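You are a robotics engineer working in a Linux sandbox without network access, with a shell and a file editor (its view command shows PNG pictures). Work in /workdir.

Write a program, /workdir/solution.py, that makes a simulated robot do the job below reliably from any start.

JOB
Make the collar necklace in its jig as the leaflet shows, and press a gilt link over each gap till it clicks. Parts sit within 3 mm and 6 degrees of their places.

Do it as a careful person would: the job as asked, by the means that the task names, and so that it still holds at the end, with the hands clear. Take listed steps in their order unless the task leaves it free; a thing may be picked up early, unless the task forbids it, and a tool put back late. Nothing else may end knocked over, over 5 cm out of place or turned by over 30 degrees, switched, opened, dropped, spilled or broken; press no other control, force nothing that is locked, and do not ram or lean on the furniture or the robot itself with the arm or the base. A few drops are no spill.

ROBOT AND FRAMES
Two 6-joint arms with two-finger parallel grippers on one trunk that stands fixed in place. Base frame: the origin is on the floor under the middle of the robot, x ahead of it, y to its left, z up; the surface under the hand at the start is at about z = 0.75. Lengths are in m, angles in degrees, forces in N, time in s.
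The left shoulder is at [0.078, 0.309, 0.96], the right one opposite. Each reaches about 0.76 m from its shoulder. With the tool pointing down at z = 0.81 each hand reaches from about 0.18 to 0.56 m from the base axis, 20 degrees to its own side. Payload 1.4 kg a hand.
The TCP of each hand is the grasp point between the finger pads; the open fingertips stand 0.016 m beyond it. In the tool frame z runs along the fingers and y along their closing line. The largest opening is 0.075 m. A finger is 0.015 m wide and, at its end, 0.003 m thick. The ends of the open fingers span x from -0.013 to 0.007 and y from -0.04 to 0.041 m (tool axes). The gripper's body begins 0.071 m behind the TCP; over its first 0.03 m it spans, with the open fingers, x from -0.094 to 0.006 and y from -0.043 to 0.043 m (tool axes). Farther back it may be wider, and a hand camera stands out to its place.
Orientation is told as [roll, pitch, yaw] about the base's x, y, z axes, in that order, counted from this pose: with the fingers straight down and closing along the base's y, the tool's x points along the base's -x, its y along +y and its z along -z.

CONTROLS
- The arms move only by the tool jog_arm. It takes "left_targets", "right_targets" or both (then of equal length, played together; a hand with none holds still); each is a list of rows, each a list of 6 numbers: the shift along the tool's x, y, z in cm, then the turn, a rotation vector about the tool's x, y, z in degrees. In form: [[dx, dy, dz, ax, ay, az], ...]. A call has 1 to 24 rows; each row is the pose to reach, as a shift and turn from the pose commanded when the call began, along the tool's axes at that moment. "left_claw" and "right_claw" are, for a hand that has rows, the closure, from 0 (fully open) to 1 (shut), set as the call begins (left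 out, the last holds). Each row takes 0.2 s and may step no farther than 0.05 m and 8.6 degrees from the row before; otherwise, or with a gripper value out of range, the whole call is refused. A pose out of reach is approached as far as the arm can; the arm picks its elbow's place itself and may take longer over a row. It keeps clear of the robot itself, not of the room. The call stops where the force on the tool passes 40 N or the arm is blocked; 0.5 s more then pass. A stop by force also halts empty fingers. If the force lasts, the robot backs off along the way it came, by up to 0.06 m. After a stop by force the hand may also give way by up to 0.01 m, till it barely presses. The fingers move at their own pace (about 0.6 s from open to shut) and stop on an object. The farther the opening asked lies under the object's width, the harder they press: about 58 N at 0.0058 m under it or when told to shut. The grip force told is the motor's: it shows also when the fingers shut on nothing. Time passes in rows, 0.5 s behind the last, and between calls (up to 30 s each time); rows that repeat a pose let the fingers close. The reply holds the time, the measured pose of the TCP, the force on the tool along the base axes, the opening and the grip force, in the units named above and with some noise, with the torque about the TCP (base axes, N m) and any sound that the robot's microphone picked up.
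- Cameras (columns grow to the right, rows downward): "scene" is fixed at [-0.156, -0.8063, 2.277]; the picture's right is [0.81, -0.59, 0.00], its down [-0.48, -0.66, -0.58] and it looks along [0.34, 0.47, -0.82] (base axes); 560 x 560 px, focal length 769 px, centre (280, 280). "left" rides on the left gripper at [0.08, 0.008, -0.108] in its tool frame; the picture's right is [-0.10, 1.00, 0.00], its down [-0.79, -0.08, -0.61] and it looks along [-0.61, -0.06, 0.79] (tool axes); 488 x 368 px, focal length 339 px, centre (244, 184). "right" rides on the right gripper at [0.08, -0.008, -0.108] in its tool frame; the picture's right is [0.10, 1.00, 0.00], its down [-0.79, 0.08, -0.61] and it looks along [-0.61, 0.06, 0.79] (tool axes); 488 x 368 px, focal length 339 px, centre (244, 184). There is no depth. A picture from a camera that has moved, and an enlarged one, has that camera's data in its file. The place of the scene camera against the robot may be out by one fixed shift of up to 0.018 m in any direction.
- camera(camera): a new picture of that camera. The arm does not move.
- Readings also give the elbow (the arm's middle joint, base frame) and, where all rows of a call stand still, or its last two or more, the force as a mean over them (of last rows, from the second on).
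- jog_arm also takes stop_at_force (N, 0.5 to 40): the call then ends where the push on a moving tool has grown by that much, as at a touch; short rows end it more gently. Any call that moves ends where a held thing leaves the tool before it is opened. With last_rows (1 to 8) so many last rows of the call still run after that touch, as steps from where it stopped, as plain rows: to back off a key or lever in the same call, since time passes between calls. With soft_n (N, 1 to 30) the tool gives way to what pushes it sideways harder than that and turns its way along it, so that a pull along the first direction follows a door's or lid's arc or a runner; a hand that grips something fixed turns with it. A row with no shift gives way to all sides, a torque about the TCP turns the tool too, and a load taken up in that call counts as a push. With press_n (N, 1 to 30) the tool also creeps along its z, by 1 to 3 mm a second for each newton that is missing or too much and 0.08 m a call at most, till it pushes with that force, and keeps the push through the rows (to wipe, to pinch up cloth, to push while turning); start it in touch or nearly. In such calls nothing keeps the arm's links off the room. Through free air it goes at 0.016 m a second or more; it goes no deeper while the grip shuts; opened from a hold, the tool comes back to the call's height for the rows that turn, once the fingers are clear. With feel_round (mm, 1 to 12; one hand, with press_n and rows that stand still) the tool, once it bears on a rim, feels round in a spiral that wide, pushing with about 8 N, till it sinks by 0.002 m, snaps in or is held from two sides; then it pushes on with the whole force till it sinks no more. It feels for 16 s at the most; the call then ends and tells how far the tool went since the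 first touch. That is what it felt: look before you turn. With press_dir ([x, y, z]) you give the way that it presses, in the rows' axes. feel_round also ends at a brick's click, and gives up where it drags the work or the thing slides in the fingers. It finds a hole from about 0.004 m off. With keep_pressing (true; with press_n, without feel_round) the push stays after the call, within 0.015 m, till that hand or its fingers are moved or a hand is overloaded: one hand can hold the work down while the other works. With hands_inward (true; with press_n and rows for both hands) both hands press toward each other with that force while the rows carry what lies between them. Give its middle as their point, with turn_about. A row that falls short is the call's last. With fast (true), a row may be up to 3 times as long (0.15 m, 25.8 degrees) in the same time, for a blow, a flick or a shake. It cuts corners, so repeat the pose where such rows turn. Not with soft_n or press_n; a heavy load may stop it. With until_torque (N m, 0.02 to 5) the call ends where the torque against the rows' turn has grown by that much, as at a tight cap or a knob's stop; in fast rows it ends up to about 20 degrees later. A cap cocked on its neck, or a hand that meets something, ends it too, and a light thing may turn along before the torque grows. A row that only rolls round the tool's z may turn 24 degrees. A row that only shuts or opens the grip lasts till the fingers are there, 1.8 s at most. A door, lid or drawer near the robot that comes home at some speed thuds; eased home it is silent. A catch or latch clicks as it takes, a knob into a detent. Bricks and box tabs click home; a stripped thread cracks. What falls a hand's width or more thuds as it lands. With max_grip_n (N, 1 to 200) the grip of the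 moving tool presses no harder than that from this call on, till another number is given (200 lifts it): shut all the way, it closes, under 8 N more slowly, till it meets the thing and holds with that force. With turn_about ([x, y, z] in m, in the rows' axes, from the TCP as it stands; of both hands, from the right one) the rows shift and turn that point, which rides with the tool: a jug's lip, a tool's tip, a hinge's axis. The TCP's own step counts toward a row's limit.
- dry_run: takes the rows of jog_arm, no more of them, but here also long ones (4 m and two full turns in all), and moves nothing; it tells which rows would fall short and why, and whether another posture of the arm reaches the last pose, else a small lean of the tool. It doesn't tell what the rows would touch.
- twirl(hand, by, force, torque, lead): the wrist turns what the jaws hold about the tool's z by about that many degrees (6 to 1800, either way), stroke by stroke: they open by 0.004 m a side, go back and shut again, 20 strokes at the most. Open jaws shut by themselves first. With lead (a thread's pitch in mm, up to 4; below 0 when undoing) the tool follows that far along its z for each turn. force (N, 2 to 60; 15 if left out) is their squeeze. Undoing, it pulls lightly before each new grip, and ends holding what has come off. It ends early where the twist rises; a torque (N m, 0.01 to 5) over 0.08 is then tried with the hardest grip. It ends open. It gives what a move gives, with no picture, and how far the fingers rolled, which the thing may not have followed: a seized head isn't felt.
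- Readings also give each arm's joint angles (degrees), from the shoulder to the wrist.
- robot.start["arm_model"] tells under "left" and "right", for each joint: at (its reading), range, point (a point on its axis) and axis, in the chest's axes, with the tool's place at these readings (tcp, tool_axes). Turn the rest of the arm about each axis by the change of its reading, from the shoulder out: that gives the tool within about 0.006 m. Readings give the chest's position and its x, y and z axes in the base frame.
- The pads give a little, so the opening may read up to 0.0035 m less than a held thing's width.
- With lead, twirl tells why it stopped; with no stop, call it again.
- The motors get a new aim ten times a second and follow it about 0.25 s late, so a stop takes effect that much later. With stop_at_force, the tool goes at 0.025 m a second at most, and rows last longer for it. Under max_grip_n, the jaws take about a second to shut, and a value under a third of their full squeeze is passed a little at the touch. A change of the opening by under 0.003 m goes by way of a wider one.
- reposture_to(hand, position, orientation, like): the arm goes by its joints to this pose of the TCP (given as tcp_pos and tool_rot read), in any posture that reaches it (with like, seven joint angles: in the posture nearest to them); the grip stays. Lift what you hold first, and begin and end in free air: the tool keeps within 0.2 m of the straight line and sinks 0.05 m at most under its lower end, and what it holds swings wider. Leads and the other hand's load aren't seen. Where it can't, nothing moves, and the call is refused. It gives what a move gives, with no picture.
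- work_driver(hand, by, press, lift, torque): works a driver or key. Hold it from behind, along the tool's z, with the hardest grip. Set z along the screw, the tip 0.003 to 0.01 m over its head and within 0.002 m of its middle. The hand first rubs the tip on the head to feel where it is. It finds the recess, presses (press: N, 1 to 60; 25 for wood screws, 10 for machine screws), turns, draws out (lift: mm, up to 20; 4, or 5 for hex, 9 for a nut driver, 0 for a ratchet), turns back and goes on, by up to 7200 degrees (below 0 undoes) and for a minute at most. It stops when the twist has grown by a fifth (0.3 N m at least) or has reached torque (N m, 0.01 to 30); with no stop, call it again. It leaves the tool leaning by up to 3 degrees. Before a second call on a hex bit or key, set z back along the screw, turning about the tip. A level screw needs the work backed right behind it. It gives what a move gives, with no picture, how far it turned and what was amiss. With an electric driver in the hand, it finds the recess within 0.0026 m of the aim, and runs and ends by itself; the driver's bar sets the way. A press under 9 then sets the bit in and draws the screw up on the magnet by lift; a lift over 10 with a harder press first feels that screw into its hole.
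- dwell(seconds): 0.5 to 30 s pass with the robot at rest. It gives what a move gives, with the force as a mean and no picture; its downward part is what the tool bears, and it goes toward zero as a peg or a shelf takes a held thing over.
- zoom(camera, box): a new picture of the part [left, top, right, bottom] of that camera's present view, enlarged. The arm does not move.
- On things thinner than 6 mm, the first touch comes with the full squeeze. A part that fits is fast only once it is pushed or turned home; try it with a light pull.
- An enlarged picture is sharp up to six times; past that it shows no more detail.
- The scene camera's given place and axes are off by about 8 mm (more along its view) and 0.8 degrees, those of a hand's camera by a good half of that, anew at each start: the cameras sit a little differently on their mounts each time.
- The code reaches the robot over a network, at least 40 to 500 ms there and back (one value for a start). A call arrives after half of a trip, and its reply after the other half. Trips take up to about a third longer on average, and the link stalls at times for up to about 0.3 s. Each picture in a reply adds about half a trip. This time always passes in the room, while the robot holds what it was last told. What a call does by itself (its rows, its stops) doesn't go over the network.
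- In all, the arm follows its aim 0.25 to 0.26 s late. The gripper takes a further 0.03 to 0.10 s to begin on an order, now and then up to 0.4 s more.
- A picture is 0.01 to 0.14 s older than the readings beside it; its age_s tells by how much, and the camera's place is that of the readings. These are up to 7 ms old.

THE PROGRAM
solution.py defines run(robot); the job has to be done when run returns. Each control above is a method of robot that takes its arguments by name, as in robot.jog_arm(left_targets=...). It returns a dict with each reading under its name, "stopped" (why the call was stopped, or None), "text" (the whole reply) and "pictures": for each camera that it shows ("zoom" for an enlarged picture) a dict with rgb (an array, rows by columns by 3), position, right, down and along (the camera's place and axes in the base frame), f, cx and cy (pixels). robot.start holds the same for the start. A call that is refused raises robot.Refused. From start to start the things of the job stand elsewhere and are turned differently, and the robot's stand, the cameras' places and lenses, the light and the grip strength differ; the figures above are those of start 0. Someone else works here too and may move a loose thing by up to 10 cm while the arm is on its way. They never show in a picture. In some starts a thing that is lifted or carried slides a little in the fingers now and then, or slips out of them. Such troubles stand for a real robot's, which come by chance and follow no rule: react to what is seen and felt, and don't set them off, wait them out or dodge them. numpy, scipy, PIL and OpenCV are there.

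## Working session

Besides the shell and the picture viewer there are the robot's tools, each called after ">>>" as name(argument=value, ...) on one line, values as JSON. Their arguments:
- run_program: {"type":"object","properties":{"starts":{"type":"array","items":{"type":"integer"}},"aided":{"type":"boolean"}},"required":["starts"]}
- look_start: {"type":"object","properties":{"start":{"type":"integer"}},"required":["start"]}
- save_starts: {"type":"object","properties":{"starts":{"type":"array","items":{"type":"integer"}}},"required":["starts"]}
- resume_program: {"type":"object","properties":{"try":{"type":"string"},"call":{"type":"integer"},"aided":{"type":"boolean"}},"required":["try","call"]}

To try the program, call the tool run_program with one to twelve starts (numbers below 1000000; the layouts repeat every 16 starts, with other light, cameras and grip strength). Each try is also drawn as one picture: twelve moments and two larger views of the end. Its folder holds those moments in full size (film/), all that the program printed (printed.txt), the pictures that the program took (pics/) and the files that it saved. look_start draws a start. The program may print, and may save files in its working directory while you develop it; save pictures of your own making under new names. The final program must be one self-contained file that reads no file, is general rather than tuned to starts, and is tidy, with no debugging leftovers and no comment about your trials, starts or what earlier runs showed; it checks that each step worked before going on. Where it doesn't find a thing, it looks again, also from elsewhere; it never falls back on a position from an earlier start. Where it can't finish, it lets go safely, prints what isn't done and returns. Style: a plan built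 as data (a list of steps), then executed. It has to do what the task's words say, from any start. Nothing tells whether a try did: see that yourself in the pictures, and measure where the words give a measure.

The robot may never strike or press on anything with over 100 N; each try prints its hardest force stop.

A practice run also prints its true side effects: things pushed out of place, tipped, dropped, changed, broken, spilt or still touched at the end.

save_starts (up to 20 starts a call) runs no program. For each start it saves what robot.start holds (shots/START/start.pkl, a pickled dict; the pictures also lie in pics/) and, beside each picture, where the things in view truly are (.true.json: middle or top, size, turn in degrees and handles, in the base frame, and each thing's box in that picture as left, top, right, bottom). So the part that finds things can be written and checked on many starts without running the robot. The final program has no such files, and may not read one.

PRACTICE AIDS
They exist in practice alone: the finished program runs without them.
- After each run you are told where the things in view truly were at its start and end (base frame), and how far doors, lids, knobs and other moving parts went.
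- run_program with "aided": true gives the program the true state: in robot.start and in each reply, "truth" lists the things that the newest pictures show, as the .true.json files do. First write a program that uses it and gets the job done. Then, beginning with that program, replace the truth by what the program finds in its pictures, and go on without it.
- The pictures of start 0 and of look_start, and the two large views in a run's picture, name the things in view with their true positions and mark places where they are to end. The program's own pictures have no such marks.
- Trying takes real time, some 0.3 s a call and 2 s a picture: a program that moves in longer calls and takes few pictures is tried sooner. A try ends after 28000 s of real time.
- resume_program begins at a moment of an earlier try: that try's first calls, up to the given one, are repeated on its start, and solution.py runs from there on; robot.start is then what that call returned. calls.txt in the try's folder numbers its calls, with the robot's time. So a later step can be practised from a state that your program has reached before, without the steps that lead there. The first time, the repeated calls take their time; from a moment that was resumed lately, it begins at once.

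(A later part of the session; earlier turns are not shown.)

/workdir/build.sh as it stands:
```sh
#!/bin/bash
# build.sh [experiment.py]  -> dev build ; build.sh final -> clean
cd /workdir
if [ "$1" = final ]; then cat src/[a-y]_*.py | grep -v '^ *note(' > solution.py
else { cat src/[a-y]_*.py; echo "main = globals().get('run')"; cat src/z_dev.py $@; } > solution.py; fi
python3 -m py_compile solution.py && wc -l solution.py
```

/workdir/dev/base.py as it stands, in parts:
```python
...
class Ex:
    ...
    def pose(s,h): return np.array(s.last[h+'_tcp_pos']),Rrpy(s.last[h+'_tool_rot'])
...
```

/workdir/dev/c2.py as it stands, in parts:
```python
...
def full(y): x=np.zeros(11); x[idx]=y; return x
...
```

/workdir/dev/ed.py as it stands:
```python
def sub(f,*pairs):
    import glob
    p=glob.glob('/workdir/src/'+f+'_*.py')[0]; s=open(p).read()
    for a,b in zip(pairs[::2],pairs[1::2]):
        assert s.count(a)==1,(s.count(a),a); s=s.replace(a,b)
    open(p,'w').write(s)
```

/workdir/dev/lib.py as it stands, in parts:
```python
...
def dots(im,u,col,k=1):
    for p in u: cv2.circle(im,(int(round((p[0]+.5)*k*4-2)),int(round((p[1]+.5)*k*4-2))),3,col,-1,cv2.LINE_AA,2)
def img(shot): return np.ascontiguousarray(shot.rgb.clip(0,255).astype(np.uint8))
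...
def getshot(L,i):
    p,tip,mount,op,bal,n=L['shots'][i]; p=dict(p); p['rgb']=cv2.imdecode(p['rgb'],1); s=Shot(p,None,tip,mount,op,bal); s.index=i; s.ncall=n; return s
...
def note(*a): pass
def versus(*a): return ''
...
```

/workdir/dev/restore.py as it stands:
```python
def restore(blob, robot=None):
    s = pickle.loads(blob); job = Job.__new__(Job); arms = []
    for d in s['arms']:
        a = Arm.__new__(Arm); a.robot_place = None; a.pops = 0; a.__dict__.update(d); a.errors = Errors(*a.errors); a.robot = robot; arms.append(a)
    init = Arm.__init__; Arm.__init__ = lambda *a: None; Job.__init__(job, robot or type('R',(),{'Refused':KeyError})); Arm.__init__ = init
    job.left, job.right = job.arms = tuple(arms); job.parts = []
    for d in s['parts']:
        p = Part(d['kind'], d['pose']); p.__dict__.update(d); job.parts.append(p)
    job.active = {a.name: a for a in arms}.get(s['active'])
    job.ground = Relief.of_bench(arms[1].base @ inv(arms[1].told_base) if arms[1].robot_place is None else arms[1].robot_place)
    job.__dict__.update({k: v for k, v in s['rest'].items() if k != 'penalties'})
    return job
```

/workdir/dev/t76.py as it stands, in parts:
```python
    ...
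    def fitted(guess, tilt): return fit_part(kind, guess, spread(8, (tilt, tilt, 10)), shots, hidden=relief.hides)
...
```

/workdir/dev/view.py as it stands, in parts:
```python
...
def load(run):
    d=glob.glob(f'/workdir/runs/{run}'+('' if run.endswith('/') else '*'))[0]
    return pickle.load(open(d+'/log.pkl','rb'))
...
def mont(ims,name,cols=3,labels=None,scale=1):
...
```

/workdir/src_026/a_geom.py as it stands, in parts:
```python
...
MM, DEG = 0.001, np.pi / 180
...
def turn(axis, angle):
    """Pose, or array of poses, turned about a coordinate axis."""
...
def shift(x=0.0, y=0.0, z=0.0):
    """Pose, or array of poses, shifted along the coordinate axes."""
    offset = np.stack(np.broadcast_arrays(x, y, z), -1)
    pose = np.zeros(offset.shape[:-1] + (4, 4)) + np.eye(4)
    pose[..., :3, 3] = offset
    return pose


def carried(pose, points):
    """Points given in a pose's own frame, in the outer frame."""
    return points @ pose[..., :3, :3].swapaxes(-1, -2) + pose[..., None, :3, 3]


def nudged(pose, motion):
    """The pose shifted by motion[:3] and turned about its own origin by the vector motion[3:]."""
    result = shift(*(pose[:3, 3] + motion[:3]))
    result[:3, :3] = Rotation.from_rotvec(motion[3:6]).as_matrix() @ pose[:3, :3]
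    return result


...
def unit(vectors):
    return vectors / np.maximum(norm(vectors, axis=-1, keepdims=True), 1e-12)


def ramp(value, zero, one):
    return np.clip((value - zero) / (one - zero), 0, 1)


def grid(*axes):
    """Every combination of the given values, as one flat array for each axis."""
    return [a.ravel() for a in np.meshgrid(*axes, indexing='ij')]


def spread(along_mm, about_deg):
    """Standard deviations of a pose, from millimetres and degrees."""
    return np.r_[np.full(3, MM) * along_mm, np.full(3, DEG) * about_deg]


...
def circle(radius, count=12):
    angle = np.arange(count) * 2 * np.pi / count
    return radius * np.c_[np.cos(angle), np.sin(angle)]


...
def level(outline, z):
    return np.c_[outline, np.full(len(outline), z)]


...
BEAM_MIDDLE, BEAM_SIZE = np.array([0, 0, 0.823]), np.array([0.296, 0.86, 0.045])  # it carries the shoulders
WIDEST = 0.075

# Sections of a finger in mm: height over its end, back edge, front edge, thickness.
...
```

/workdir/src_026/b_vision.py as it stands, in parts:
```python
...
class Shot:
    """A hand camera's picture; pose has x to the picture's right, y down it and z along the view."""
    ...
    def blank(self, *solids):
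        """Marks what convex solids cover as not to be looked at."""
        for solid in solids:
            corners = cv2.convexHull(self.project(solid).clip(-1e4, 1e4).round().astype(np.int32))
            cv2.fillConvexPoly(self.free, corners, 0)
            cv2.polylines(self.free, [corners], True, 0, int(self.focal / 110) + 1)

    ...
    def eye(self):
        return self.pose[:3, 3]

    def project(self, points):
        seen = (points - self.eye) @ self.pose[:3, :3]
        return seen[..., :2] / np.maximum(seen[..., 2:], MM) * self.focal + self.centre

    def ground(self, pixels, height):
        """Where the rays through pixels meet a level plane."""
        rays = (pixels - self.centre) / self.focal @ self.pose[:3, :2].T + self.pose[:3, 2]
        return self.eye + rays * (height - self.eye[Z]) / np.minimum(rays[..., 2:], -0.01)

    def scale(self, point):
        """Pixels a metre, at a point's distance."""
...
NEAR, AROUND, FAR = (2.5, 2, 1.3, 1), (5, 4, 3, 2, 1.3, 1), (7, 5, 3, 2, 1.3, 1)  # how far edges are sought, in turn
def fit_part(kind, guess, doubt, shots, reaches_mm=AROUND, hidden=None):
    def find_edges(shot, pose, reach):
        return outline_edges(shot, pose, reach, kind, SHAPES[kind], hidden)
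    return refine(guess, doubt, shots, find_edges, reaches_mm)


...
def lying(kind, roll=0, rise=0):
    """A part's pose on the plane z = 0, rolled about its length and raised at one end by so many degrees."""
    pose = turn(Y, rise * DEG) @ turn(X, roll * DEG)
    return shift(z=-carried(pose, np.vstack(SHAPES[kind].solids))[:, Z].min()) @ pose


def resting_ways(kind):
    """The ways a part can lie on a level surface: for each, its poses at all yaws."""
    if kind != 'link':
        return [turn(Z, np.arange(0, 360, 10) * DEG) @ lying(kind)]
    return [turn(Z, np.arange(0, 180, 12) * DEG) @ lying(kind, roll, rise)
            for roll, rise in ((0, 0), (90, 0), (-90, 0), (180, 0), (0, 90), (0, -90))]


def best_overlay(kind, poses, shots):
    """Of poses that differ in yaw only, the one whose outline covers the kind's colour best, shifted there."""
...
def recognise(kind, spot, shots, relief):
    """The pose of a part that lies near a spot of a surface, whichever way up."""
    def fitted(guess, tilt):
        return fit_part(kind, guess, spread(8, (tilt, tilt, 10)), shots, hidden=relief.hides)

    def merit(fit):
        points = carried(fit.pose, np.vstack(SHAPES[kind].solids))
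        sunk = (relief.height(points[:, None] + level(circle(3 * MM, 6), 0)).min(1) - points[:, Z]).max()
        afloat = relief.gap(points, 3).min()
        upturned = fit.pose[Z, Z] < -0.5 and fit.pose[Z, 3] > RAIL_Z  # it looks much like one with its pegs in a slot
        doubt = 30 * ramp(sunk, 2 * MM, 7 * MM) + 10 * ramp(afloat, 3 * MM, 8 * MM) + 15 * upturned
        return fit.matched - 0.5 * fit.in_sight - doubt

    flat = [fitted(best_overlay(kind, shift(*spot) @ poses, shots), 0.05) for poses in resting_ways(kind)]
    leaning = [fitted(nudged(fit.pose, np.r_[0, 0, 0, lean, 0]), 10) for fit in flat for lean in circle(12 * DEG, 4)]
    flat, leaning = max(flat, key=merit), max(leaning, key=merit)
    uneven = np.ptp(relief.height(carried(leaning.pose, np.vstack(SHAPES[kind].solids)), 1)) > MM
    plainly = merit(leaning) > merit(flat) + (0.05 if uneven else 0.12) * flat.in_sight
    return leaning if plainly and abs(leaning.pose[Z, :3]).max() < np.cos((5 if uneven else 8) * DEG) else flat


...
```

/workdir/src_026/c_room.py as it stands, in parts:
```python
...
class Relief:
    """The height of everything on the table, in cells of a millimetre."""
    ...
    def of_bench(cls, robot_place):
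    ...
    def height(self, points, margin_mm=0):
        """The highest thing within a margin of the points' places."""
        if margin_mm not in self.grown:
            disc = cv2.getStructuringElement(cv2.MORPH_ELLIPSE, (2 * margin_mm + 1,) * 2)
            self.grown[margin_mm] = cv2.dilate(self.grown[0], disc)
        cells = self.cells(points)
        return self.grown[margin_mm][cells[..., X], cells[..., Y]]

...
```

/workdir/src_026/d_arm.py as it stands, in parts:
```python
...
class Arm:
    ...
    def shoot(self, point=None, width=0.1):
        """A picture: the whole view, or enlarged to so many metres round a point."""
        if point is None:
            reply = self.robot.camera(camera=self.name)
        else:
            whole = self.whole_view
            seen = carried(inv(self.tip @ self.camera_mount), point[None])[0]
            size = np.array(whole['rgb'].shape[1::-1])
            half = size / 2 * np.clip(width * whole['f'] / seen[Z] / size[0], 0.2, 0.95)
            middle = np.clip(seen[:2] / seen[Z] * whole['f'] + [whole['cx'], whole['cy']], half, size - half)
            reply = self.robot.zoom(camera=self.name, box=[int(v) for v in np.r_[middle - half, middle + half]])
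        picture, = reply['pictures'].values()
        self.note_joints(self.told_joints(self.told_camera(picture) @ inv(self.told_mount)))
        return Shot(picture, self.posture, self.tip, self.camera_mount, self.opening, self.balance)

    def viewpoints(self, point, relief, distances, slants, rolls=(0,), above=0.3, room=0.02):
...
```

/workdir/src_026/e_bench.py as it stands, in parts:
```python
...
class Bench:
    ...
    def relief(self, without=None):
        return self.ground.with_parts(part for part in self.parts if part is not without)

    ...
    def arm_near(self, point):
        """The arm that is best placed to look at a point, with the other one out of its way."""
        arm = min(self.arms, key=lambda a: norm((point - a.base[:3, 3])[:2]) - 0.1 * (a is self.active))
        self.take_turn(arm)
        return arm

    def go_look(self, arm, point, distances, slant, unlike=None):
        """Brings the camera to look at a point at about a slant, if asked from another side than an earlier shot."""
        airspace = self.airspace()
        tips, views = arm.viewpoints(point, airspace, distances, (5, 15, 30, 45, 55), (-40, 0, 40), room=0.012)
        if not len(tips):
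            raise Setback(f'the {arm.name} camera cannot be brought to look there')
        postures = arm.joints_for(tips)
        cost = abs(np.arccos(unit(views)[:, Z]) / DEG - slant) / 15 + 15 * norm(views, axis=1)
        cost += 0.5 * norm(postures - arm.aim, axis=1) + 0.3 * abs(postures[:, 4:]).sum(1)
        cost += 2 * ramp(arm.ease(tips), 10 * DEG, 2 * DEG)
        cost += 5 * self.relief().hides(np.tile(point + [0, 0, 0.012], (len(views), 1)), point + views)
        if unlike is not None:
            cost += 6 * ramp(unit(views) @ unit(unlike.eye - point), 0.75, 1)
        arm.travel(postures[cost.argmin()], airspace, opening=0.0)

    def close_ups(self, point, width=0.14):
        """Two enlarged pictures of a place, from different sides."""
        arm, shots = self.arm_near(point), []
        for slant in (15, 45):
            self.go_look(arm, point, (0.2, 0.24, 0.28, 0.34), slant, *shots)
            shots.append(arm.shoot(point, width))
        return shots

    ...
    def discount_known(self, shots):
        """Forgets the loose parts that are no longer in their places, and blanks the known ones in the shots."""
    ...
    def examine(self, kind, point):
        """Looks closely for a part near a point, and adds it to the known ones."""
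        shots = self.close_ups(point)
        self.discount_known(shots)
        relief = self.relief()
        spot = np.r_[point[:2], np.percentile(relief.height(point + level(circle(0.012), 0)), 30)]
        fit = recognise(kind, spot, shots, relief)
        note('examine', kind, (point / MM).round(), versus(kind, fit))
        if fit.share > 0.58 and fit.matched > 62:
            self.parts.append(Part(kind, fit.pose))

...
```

View /workdir/pics/a.png

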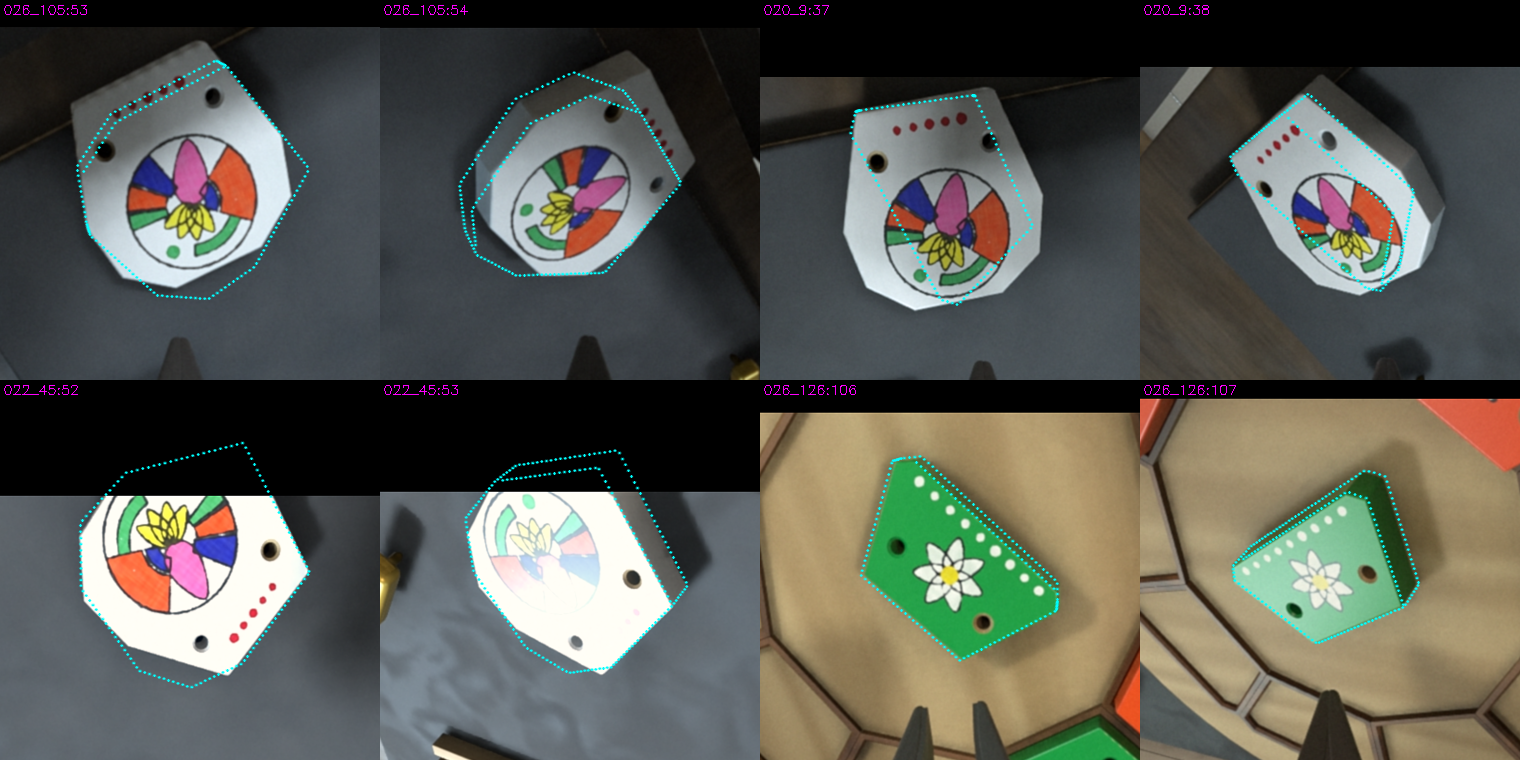

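```bash
cd /workdir/dev; grep -n "\.ground(" ../src/*.py; cat > e1.py <<'E'
from ed import sub
sub('b','''    """The ways a part can lie on a level surface: for each, its poses at all yaws."""
    if kind != 'link':
        return [turn(Z, np.arange(0, 360, 10) * DEG) @ lying(kind)]
''','''    """The ways a part can lie on a level surface, as groups of poses that differ in yaw only."""
    if kind != 'link':
        return np.split(turn(Z, np.arange(0, 360, 10) * DEG) @ lying(kind), 6 if kind == 'white' else 2)
''','''    flat = [fitted(best_overlay(kind, shift(*spot) @ poses, shots), 0.05) for poses in resting_ways(kind)]
    leaning = [fitted(nudged(fit.pose, np.r_[0, 0, 0, lean, 0]), 10) for fit in flat for lean in circle(12 * DEG, 4)]
    flat, leaning = max(flat, key=merit), max(leaning, key=merit)
''','''    def leaned(fits, leans):
        return [fitted(nudged(fit.pose, np.r_[0, 0, 0, lean, 0]), 10) for fit in fits for lean in leans]

    flats = [fitted(best_overlay(kind, shift(*spot) @ poses, shots), 0.05) for poses in resting_ways(kind)]
    flats.sort(key=merit, reverse=True)
    flat, leaning = flats[0], max(leaned(flats, circle(12 * DEG, 4)), key=merit)
    if max(flat.share, leaning.share) < 0.85:
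        leaning = max(leaning, *leaned(flats[:3], circle(22 * DEG, 8)), key=merit)
''','''    def ground(self, pixels, height):
        """Where the rays through pixels meet a level plane."""
        rays = (pixels - self.centre) / self.focal @ self.pose[:3, :2].T + self.pose[:3, 2]
        return self.eye + rays * (height - self.eye[Z]) / np.minimum(rays[..., 2:], -0.01)

''','')
E
python3 e1.py; cat > t77.py <<'E'
from lib import *
from multiprocessing import Pool
D=pickle.load(open('EX.pkl','rb'))
def one(n):
    d=D[n]; kind=d['kind']; shots=[getshot(d,i) for i in (0,1)]; relief=Relief.of_bench(d['place'] if d['place'] is not None else shift(-.6)); p=d['point']
    spot=np.r_[p[:2],np.percentile(relief.height(p+level(circle(.012),0)),30)]; t=time.process_time()
    f=recognise(kind,spot,shots,relief); tilt=np.arccos(f.pose[2,2].clip(-1,1))/DEG
    return f"{n} {d['run']}:{d['i']} {kind} was {d['share']} tilt {d['tilt']} true {d['truetilt']} err {d['err']} -> {f.share:.2f}/{f.in_sight} tilt {tilt:.0f} err {(d['err']+f.pose[:3,3]/MM-d['at']).round(1)} {time.process_time()-t:.1f}s"
cv2.setNumThreads(1)
sel=[n for n,d in enumerate(D) if eval(sys.argv[1])]
with Pool(2) as p:
    for s in p.imap(one,sel): print(s)
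E
OMP_NUM_THREADS=1 python3 t77.py "d['share']<(.85 if d['kind']!='link' else .8) or n in (0,208,750)"; cat > t78.py <<'E'
from lib import *
L=load('027_start50/'); job=restore(L['states'][1][2]); ims=[]
for i in (98,43,113,102):
    s=getshot(L,i); im=img(s)
    for z,c in ((.8005,(255,0,0)),(.8455,(0,255,255)),(.898,(255,255,0))):
        P=carried(job.left.robot_place,np.c_[np.full(200,.148),np.linspace(-.4,.4,200),np.full(200,z)]); u=s.project(P); dots(im,u[abs(u).max(1)<2000],c)
    ims.append(im)
mont(ims,'a',2,None,1.2)
E
python3 t78.py
```

```text
0 020_20:37 red was 0.91 tilt 12 true 12 err [-1.8  2.3  1. ] -> 0.91/273 tilt 12 err [-1.8  2.3  1. ] 0.8s
17 020_20:71 link was 0.0 tilt 180 true 0 err [160.  195.   12.5] -> 0.25/146 tilt 90 err [161.4 190.8  26.5] 3.2s
66 020_8:53 white was 0.0 tilt 12 true 0 err [ 276.  -206.5  -16.6] -> 0.00/150 tilt 22 err [ 276.  -206.5  -16.6] 4.4s
72 020_8:65 link was 0.73 tilt 180 true 180 err [-2.4 -0.6  4.4] -> 0.73/131 tilt 180 err [-2.4 -0.6  4.4] 2.8s
86 020_9:39 red was 0.39 tilt 7 true 0 err [-4.   3.8  4.6] -> 0.39/292 tilt 7 err [-4.   3.8  4.6] 2.9s
93 020_9:53 white was 0.19 tilt 9 true 0 err [ 308.7 -169.4  -20.4] -> 0.26/91 tilt 16 err [ 311.2 -169.6  -23.5] 4.8s
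95 020_9:57 link was 0.79 tilt 0 true 0 err [ 1.  -0.4 -0.5] -> 0.79/129 tilt 0 err [ 1.  -0.4 -0.5] 3.8s
145 021_33:57 link was 0.77 tilt 90 true 90 err [-0.4  0.2  0.7] -> 0.77/154 tilt 90 err [-0.4  0.2  0.7] 3.7s
158 021_33:141 link was 0.58 tilt 16 true 90 err [  7.4 261.2   8.6] -> 0.39/149 tilt 90 err [  6.9 259.2   6.7] 3.5s
159 021_33:143 link was 0.71 tilt 14 true 90 err [ 16.2 280.3   6.9] -> 0.38/141 tilt 72 err [  9.6 271.1  14.5] 2.9s
163 021_33:167 link was 0.64 tilt 12 true 90 err [  6.4 256.3   6.7] -> 0.43/144 tilt 78 err [  3.9 271.3  20.6] 3.1s
196 021_34:179 link was 0.79 tilt 90 true 0 err [-11.5 112.2 -19.7] -> 0.79/148 tilt 90 err [-11.5 112.2 -19.7] 1.7s
208 021_35:53 white was 1.0 tilt 9 true 9 err [-0.2 -0.1  1. ] -> 1.00/370 tilt 9 err [-0.2 -0.1  1. ] 3.4s
239 021_38:57 link was 0.79 tilt 0 true 0 err [ 0.7 -2.1 -0.4] -> 0.79/129 tilt 0 err [ 0.7 -2.1 -0.4] 2.9s
245 021_38:69 link was 0.07 tilt 168 true 0 err [-84.9 307.3  -1.3] -> 0.00/8 tilt 158 err [-85.5 307.7  -1.5] 2.2s
261 021_39:55 link was 0.09 tilt 83 true 180 err [ 60.  -69.7  15.5] -> 0.23/101 tilt 77 err [ 63.  -71.8  19.8] 2.7s
286 021_39:249 link was 0.78 tilt 90 true 90 err [-1.4  0.8 -0.2] -> 0.78/155 tilt 90 err [-1.4  0.8 -0.2] 2.9s
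307 021_42:69 link was 0.79 tilt 0 true 0 err [ 2.8 -0.7 -0.8] -> 0.79/129 tilt 0 err [ 2.8 -0.7 -0.8] 1.6s
309 021_42:146 link was 0.69 tilt 165 true 16 err [ 0.9 -1.2  6.4] -> 0.71/128 tilt 17 err [ 0.8 -1.3  6.7] 2.9s
311 021_42:156 link was 0.55 tilt 77 true 90 err [ 40.1 -48.4   8.6] -> 0.55/146 tilt 77 err [ 40.1 -48.4   8.6] 2.8s
334 021_43:57 link was 0.46 tilt 103 true 90 err [37.4 66.5 -0.1] -> 0.46/64 tilt 103 err [37.4 66.5 -0.1] 2.5s
337 021_43:63 link was 0.76 tilt 180 true 180 err [ 2.5 -2.4  3. ] -> 0.76/131 tilt 180 err [ 2.5 -2.4  3. ] 1.7s
344 021_43:110 green was 0.83 tilt 0 true 0 err [ 0.4 -0.3 -0.8] -> 0.83/306 tilt 0 err [ 0.4 -0.3 -0.8] 2.7s
353 021_43:219 link was 0.71 tilt 90 true 0 err [ -98.5 -140.7  -18.3] -> 0.71/151 tilt 90 err [ -98.5 -140.7  -18.3] 3.2s
388 022_45:54 white was 0.61 tilt 0 true 0 err [-0.  -1.3  2.1] -> 0.97/226 tilt 0 err [-1.9 -1.3  1.8] 2.9s
394 022_45:66 link was 0.5 tilt 90 true 90 err [-2.2  3.   9.5] -> 0.50/146 tilt 90 err [-2.2  3.   9.5] 2.7s
402 022_45:119 green was 0.48 tilt 0 true 0 err [ 4.6 11.3 -0.1] -> 0.53/251 tilt 0 err [ 3.8  8.3 -0.1] 2.2s
407 022_45:192 link was 0.0 tilt 0 true 180 err [16.5 88.9  0.3] -> 0.26/148 tilt 85 err [21.7 46.3 26. ] 2.8s
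409 022_45:210 link was 0.77 tilt 113 true 0 err [ 36.1 -99.3  -2.4] -> 0.78/153 tilt 114 err [ 36.1 -99.4  -2.4] 3.0s
411 022_45:223 link was 0.24 tilt 82 true 180 err [-59.3  33.2  -4. ] -> 0.12/133 tilt 83 err [-65.4   1.4   1.7] 2.5s
441 022_46:71 link was 0.76 tilt 180 true 180 err [ 0.2 -1.1  2.8] -> 0.76/126 tilt 180 err [ 0.2 -1.1  2.8] 2.9s
447 022_46:124 green was 0.81 tilt 0 true 0 err [ 0.8 -0.1 -0.6] -> 0.81/337 tilt 0 err [ 0.8 -0.1 -0.6] 2.5s
448 022_46:139 blue was 0.84 tilt 0 true 0 err [ 1.  -0.5 -0.8] -> 0.84/334 tilt 0 err [ 1.  -0.5 -0.8] 1.2s
451 022_46:166 yellow was 0.0 tilt 0 true 0 err [-55.   76.5   0.4] -> 0.00/181 tilt 0 err [-91.   78.  -17.6] 2.2s
455 022_46:208 link was 0.53 tilt 13 true 180 err [-77.1 -42.2  -4.6] -> 0.15/59 tilt 162 err [-70.3 -48.6  -6.5] 2.3s
459 022_46:224 link was 0.77 tilt 0 true 0 err [ 98.1 -37.7 -12.8] -> 0.38/147 tilt 90 err [ 96.7 -38.  -11.5] 3.2s
465 022_46:262 link was 0.79 tilt 180 true 180 err [-0.3 -1.   1.3] -> 0.79/127 tilt 180 err [-0.3 -1.   1.3] 3.9s
467 022_46:272 link was 0.65 tilt 90 true 0 err [ -0.3 -13.6   2.5] -> 0.70/119 tilt 0 err [-1.2  3.3  3.6] 3.9s
468 022_46:274 link was 0.72 tilt 12 true 0 err [-11.7  21.3  -9.1] -> 0.78/130 tilt 0 err [ 1.3 -0.5 -0.1] 4.4s
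469 022_46:276 link was 0.71 tilt 86 true 0 err [ 23.1   3.6 -15.9] -> 0.75/135 tilt 9 err [ 4.4 -2.3  3. ] 3.9s
470 022_46:278 link was 0.31 tilt 90 true 0 err [-14.2 -10.3   8.7] -> 0.59/115 tilt 8 err [-0.2  1.9  4.2] 3.3s
477 022_46:326 link was 0.67 tilt 119 true 64 err [-3.6  4.8  3.5] -> 0.67/141 tilt 119 err [-3.6  4.8  3.5] 2.5s
479 022_46:336 link was 0.68 tilt 118 true 64 err [-3.1  5.8  2.4] -> 0.68/141 tilt 118 err [-3.1  5.8  2.4] 2.7s
480 022_46:341 link was 0.73 tilt 74 true 64 err [-0.4 -0.3  0.7] -> 0.73/127 tilt 74 err [-0.4 -0.3  0.7] 2.7s
481 022_46:346 link was 0.68 tilt 119 true 64 err [-3.2  5.7  3.2] -> 0.68/139 tilt 119 err [-3.2  5.7  3.2] 2.6s
482 022_46:351 link was 0.74 tilt 113 true 64 err [-3.9  3.2  3.1] -> 0.73/126 tilt 114 err [-3.9  3.2  3.1] 2.8s
483 022_46:356 link was 0.68 tilt 119 true 64 err [-3.   4.9  3. ] -> 0.68/140 tilt 119 err [-3.   4.9  3. ] 2.7s
492 026_105:55 white was 0.29 tilt 0 true 0 err [ 4.9  1.5 -0.4] -> 0.89/358 tilt 0 err [ 0.2 -0.   1.1] 4.7s
493 026_105:57 white was 0.08 tilt 0 true 0 err [ -25.6 -172.5    7.9] -> 0.10/245 tilt 0 err [ -31.2 -171.4    3.3] 6.3s
494 026_105:59 white was 0.0 tilt 0 true 12 err [-13.   21.   -8.6] -> 0.00/68 tilt 22 err [-48.   21.6 -14. ] 4.0s
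495 026_105:61 white was 0.21 tilt 0 true 14 err [103.6 -91.3   8.9] -> 0.38/227 tilt 7 err [ 94.6 -86.1  21.2] 6.4s
543 026_112:55 white was 0.0 tilt 0 true 0 err [217.3 -66.9   4.5] -> 0.00/368 tilt 0 err [220.4 -71.1   4.5] 9.2s
563 026_114:45 green was 0.64 tilt 0 true 20 err [ 0.   0.9 -4.1] -> 0.85/344 tilt 20 err [-0.8  0.3 -0.2] 2.9s
577 026_114:73 link was 0.78 tilt 0 true 0 err [-0.1 -1.1  0.6] -> 0.78/127 tilt 0 err [-0.1 -1.1  0.6] 3.2s
579 026_114:104 green was 0.79 tilt 20 true 20 err [-0.   0.4  0.1] -> 0.79/325 tilt 20 err [-0.   0.4  0.1] 2.7s
583 026_114:180 link was 0.32 tilt 103 true 90 err [43.5 20.2 10.7] -> 0.29/108 tilt 104 err [37.3 12.9  7.6] 3.2s
610 026_126:108 green was 0.77 tilt 0 true 0 err [ 0.3 -0.8 -1. ] -> 0.77/338 tilt 0 err [ 0.3 -0.8 -1. ] 2.9s
613 026_126:175 link was 0.77 tilt 180 true 180 err [-1.1 -1.   0.3] -> 0.77/130 tilt 180 err [-1.1 -1.   0.3] 3.4s
634 026_141:67 link was 0.67 tilt 90 true 90 err [-1.3  4.6 -0. ] -> 0.67/151 tilt 90 err [-1.3  4.6 -0. ] 3.5s
638 026_141:82 link was 0.79 tilt 170 true 180 err [25.4 72.3 11.9] -> 0.82/131 tilt 163 err [25.  72.4 12.9] 3.3s
646 026_141:202 link was 0.78 tilt 90 true 90 err [-1.3 -1.   0.9] -> 0.78/150 tilt 90 err [-1.3 -1.   0.9] 2.0s
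658 026_149:61 link was 0.76 tilt 0 true 0 err [ 2.3 -0.9  0.8] -> 0.76/131 tilt 0 err [ 2.3 -0.9  0.8] 2.1s
689 026_44:67 link was 0.77 tilt 180 true 180 err [ 1.7 -1.   2.7] -> 0.77/129 tilt 180 err [ 1.7 -1.   2.7] 3.3s
712 027_11:69 link was 0.63 tilt 90 true 0 err [-115.7  -52.6  -12.7] -> 0.63/152 tilt 90 err [-115.7  -52.6  -12.7] 3.3s
716 027_11:103 green was 0.82 tilt 0 true 0 err [ 0.4 -0.6 -0.5] -> 0.82/309 tilt 0 err [ 0.4 -0.6 -0.5] 2.6s
740 027_12:67 link was 0.77 tilt 180 true 180 err [ 1.4 -0.1  2.5] -> 0.77/129 tilt 180 err [ 1.4 -0.1  2.5] 2.7s
750 027_50:45 green was 0.94 tilt 20 true 20 err [-1.   0.4  0. ] -> 0.94/339 tilt 20 err [-1.   0.4  0. ] 1.0s
764 027_50:73 link was 0.7 tilt 0 true 0 err [-0.4  0.  -0.1] -> 0.70/132 tilt 0 err [-0.4  0.  -0.1] 3.2s
766 027_50:104 green was 0.57 tilt 0 true 20 err [-0.1  0.6 -3.5] -> 0.91/343 tilt 20 err [-0.9  0.4  0.1] 2.7s
767 027_50:113 green was 0.6 tilt 0 true 20 err [-0.5  0.6 -4.7] -> 0.92/344 tilt 20 err [-1.2  0.5 -0.2] 3.3s
```

View /workdir/pics/a.png

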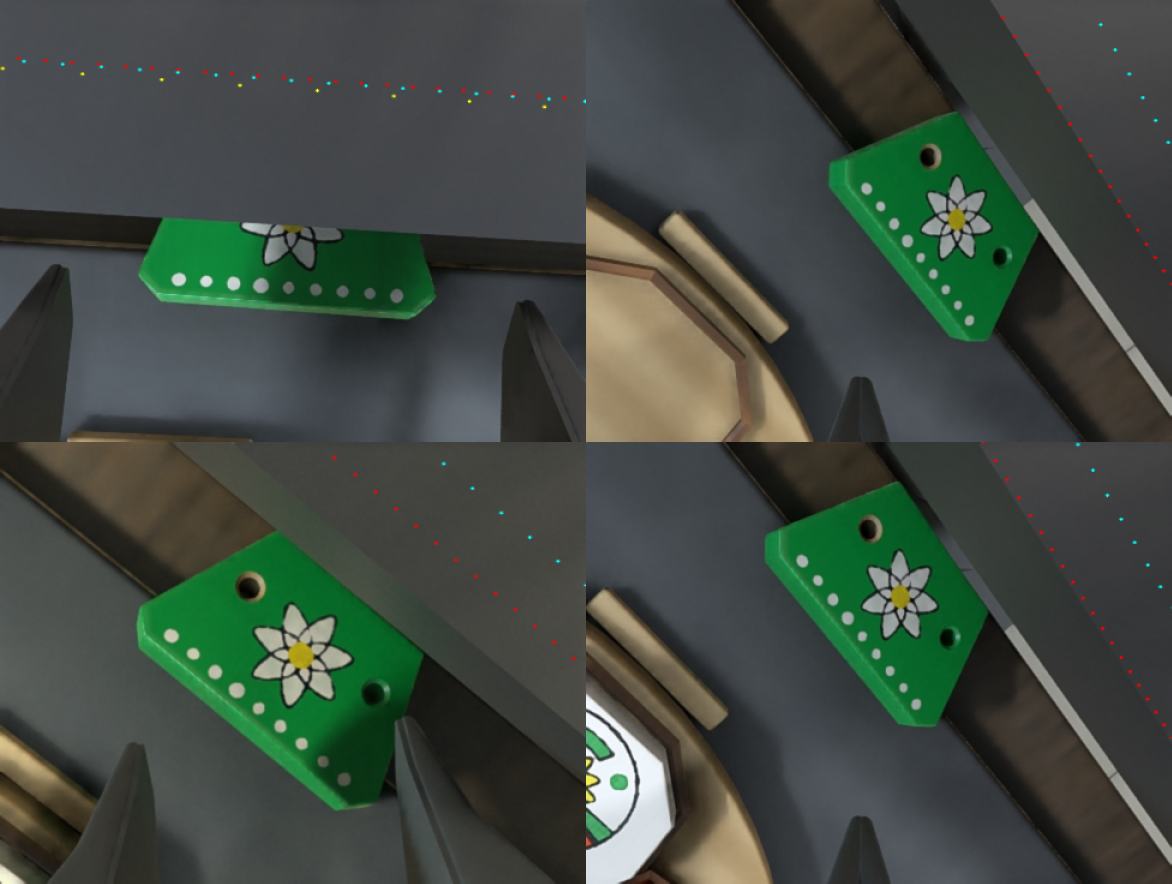

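```bash
cd /workdir/dev; cat > t79.py <<'E'
from lib import *
L=load('027_start50/'); job=restore(L['states'][1][2]); R=job.left.robot_place
def ray(i,u):
    s=getshot(L,i); T=inv(R)@s.pose; d=T[:3,:3]@np.r_[(np.array(u)/1.2-s.centre)/s.focal,1]
    return [ (round(z,3),round((T[:3,3]+d*(z-T[2,3])/d[2])[0],4)) for z in (.79,.80,.82,.84,.86,.88)], T[:3,3].round(3)
print('98 top',ray(98,(100,213)))
print('43 top',ray(43,(1060-586,150))); print('43 bottom',ray(43,(1000-586,155)))
print('113 top',ray(113,(400,560-442))); print('113 bottom',ray(113,(480,700-442)))
print('102 top',ray(102,(1060-586,610-442))); print('102 bottom',ray(102,(1050-586,675-442)))
E
python3 t79.py; python3 - <<'E'
import sys; sys.path.insert(0,'/workdir/dev')
from lib import *
L=load('027_start50/'); job=restore(L['states'][1][2]); ims=[]
sel=[]
for i in range(8,118):
    s=getshot(L,i); P=carried(job.left.robot_place,np.c_[np.full(200,.16),np.linspace(-.4,.4,200),np.full(200,.84)]); u=s.project(P)
    n=((u>0)&(u<[488,368])).all(1).sum()
    if n>20 and s.focal<400: sel.append(i)
for i in sel[:2]+sel[-2:]+[98,113]:
    s=getshot(L,i); im=(255*(img(s)/255)**.6).astype(np.uint8)
    for z,c in ((.80,(255,0,0)),(.86,(0,255,255))):
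        P=carried(job.left.robot_place,np.c_[np.full(100,.16),np.linspace(-.43,.43,100),np.full(100,z)]); u=s.project(P); dots(im,u[abs(u).max(1)<2000],c)
    ims.append(im)
mont(ims,'a',3,None,1)
E
```

```text
98 top ([(0.79, np.float64(0.1724)), (0.8, np.float64(0.1708)), (0.82, np.float64(0.1676)), (0.84, np.float64(0.1644)), (0.86, np.float64(0.1612)), (0.88, np.float64(0.158))], array([ 0.15, -0.08,  0.95]))
43 top ([(0.79, np.float64(0.1502)), (0.8, np.float64(0.1522)), (0.82, np.float64(0.1562)), (0.84, np.float64(0.1602)), (0.86, np.float64(0.1643)), (0.88, np.float64(0.1683))], array([ 0.18, -0.14,  0.96]))
43 bottom ([(0.79, np.float64(0.1609)), (0.8, np.float64(0.1622)), (0.82, np.float64(0.165)), (0.84, np.float64(0.1678)), (0.86, np.float64(0.1706)), (0.88, np.float64(0.1734))], array([ 0.18, -0.14,  0.96]))
113 top ([(0.79, np.float64(0.1522)), (0.8, np.float64(0.1533)), (0.82, np.float64(0.1555)), (0.84, np.float64(0.1577)), (0.86, np.float64(0.1599)), (0.88, np.float64(0.1621))], array([ 0.17, -0.08,  0.95]))
113 bottom ([(0.79, np.float64(0.1612)), (0.8, np.float64(0.1618)), (0.82, np.float64(0.1629)), (0.84, np.float64(0.164)), (0.86, np.float64(0.1651)), (0.88, np.float64(0.1661))], array([ 0.17, -0.08,  0.95]))
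102 top ([(0.79, np.float64(0.151)), (0.8, np.float64(0.1529)), (0.82, np.float64(0.1567)), (0.84, np.float64(0.1606)), (0.86, np.float64(0.1644)), (0.88, np.float64(0.1683))], array([ 0.18, -0.12,  0.96]))
102 bottom ([(0.79, np.float64(0.1605)), (0.8, np.float64(0.1619)), (0.82, np.float64(0.1646)), (0.84, np.float64(0.1673)), (0.86, np.float64(0.1701)), (0.88, np.float64(0.1728))], array([ 0.18, -0.12,  0.96]))
```

View /workdir/pics/a.png

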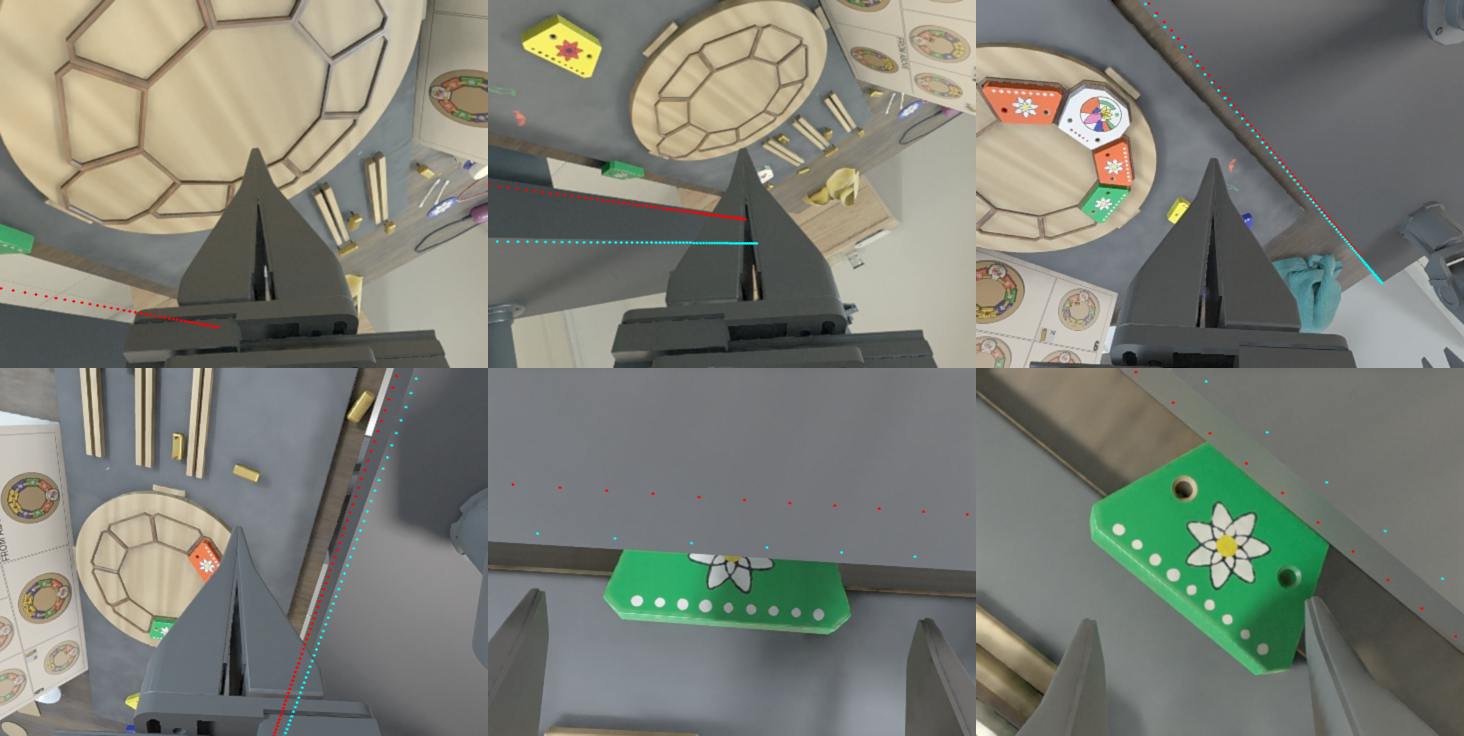

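```bash
cd /workdir/dev; cat > e1.py <<'E'
from ed import sub
sub('a','''WIDEST = 0.075
''','''BEAM_FRONT, BEAM_TOP = 0.163, 0.86  # of its cover
BEAM_COVER = np.array(grid(np.linspace(0, BEAM_FRONT, 17), np.linspace(-0.43, 0.43, 87), (0.8, BEAM_TOP))).T
WIDEST = 0.075
''')
sub('d','''        return Shot(picture, self.posture, self.tip, self.camera_mount, self.opening, self.balance)
''','''        shot = Shot(picture, self.posture, self.tip, self.camera_mount, self.opening, self.balance)
        if self.robot_place is not None:
            beam = carried(self.robot_place, BEAM_COVER)
            ahead = abs(shot.project(beam)).max(1) < 5 * shot.focal
            if ahead.any():
                shot.blank(beam[ahead])
        return shot
''')
sub('e','''    def go_look(self, arm, point, distances, slant, unlike=None):
        """Brings the camera to look at a point at about a slant, if asked from another side than an earlier shot."""
''','''    def go_look(self, arm, point, distances, slant, unlike=()):
        """Brings the camera to look at a point at about a slant, if asked from another side than earlier shots."""
''','''        if unlike is not None:
            cost += 6 * ramp(unit(views) @ unit(unlike.eye - point), 0.75, 1)
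''','''        over_beam = carried(inv(arm.robot_place), point + views * (BEAM_TOP - point[Z]) / views[:, Z:])
        cost += 5 * ramp(over_beam[:, X] - BEAM_FRONT, 0.015, -0.01)
        for shot in unlike:
            cost += 6 * ramp(unit(views) @ unit(shot.eye - point), 0.75 if shot is unlike[-1] else 0.95, 1)
''','''    def close_ups(self, point, width=0.14):
        """Two enlarged pictures of a place, from different sides."""
        arm, shots = self.arm_near(point), []
        for slant in (15, 45):
            self.go_look(arm, point, (0.2, 0.24, 0.28, 0.34), slant, *shots)
''','''    def close_ups(self, point, width=0.14, earlier=()):
        """Two enlarged pictures of a place, from different sides."""
        arm, shots = self.arm_near(point), []
        for slant in (15, 45):
            self.go_look(arm, point, (0.2, 0.24, 0.28, 0.34), slant, [*earlier, *shots])
''','''        """Looks closely for a part near a point, and adds it to the known ones."""
        shots = self.close_ups(point)
        self.discount_known(shots)
        relief = self.relief()
        spot = np.r_[point[:2], np.percentile(relief.height(point + level(circle(0.012), 0)), 30)]
        fit = recognise(kind, spot, shots, relief)
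        note('examine', kind, (point / MM).round(), versus(kind, fit))
        if fit.share > 0.58 and fit.matched > 62:
''','''        """Looks closely for a part near a point, twice if in doubt, and adds it to the known ones."""
        shots, fits = [], []
        for _ in range(2):
            shots = self.close_ups(point, earlier=shots)
            self.discount_known(shots)
            relief = self.relief()
            spot = np.r_[point[:2], np.percentile(relief.height(point + level(circle(0.012), 0)), 30)]
            fits.append(recognise(kind, spot, shots, relief))
            note('examine', kind, (point / MM).round(), versus(kind, fits[-1]))
            point = fits[-1].pose[:3, 3]
            if not 0.45 < fits[-1].share < 0.75:
                break
        fit = max(fits, key=lambda f: f.share)
        if fit.share > (0.58 if kind == 'link' else 0.68) and fit.matched > 62:
''')
E
python3 e1.py; cd ..; ./build.sh; python3 - <<'E'
import sys; sys.path.insert(0,'/workdir/dev')
from lib import *
L=load('027_start50/'); job=restore(L['states'][1][2]); ims=[]
for i in (98,113,43,44,31,33,35,116):
    shot=getshot(L,i); beam = carried(job.left.robot_place, BEAM_COVER); ahead = abs(shot.project(beam)).max(1) < 5 * shot.focal
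    if ahead.any(): shot.blank(beam[ahead])
    im=img(shot); im[...,0][shot.free<1]=200; ims.append(im)
    if i==98:
        f=[f for f in L['fits'] if 98 in f['shots']][0]; print(fit_part('green',f['guess'],spread((3, 3, 1), (0.3, 0.3, 3)),[shot],NEAR,job.ground.hides).share)
mont(ims,'a',4,None,.75)
E
```

```text
1893 solution.py
0.7491429840707544
```

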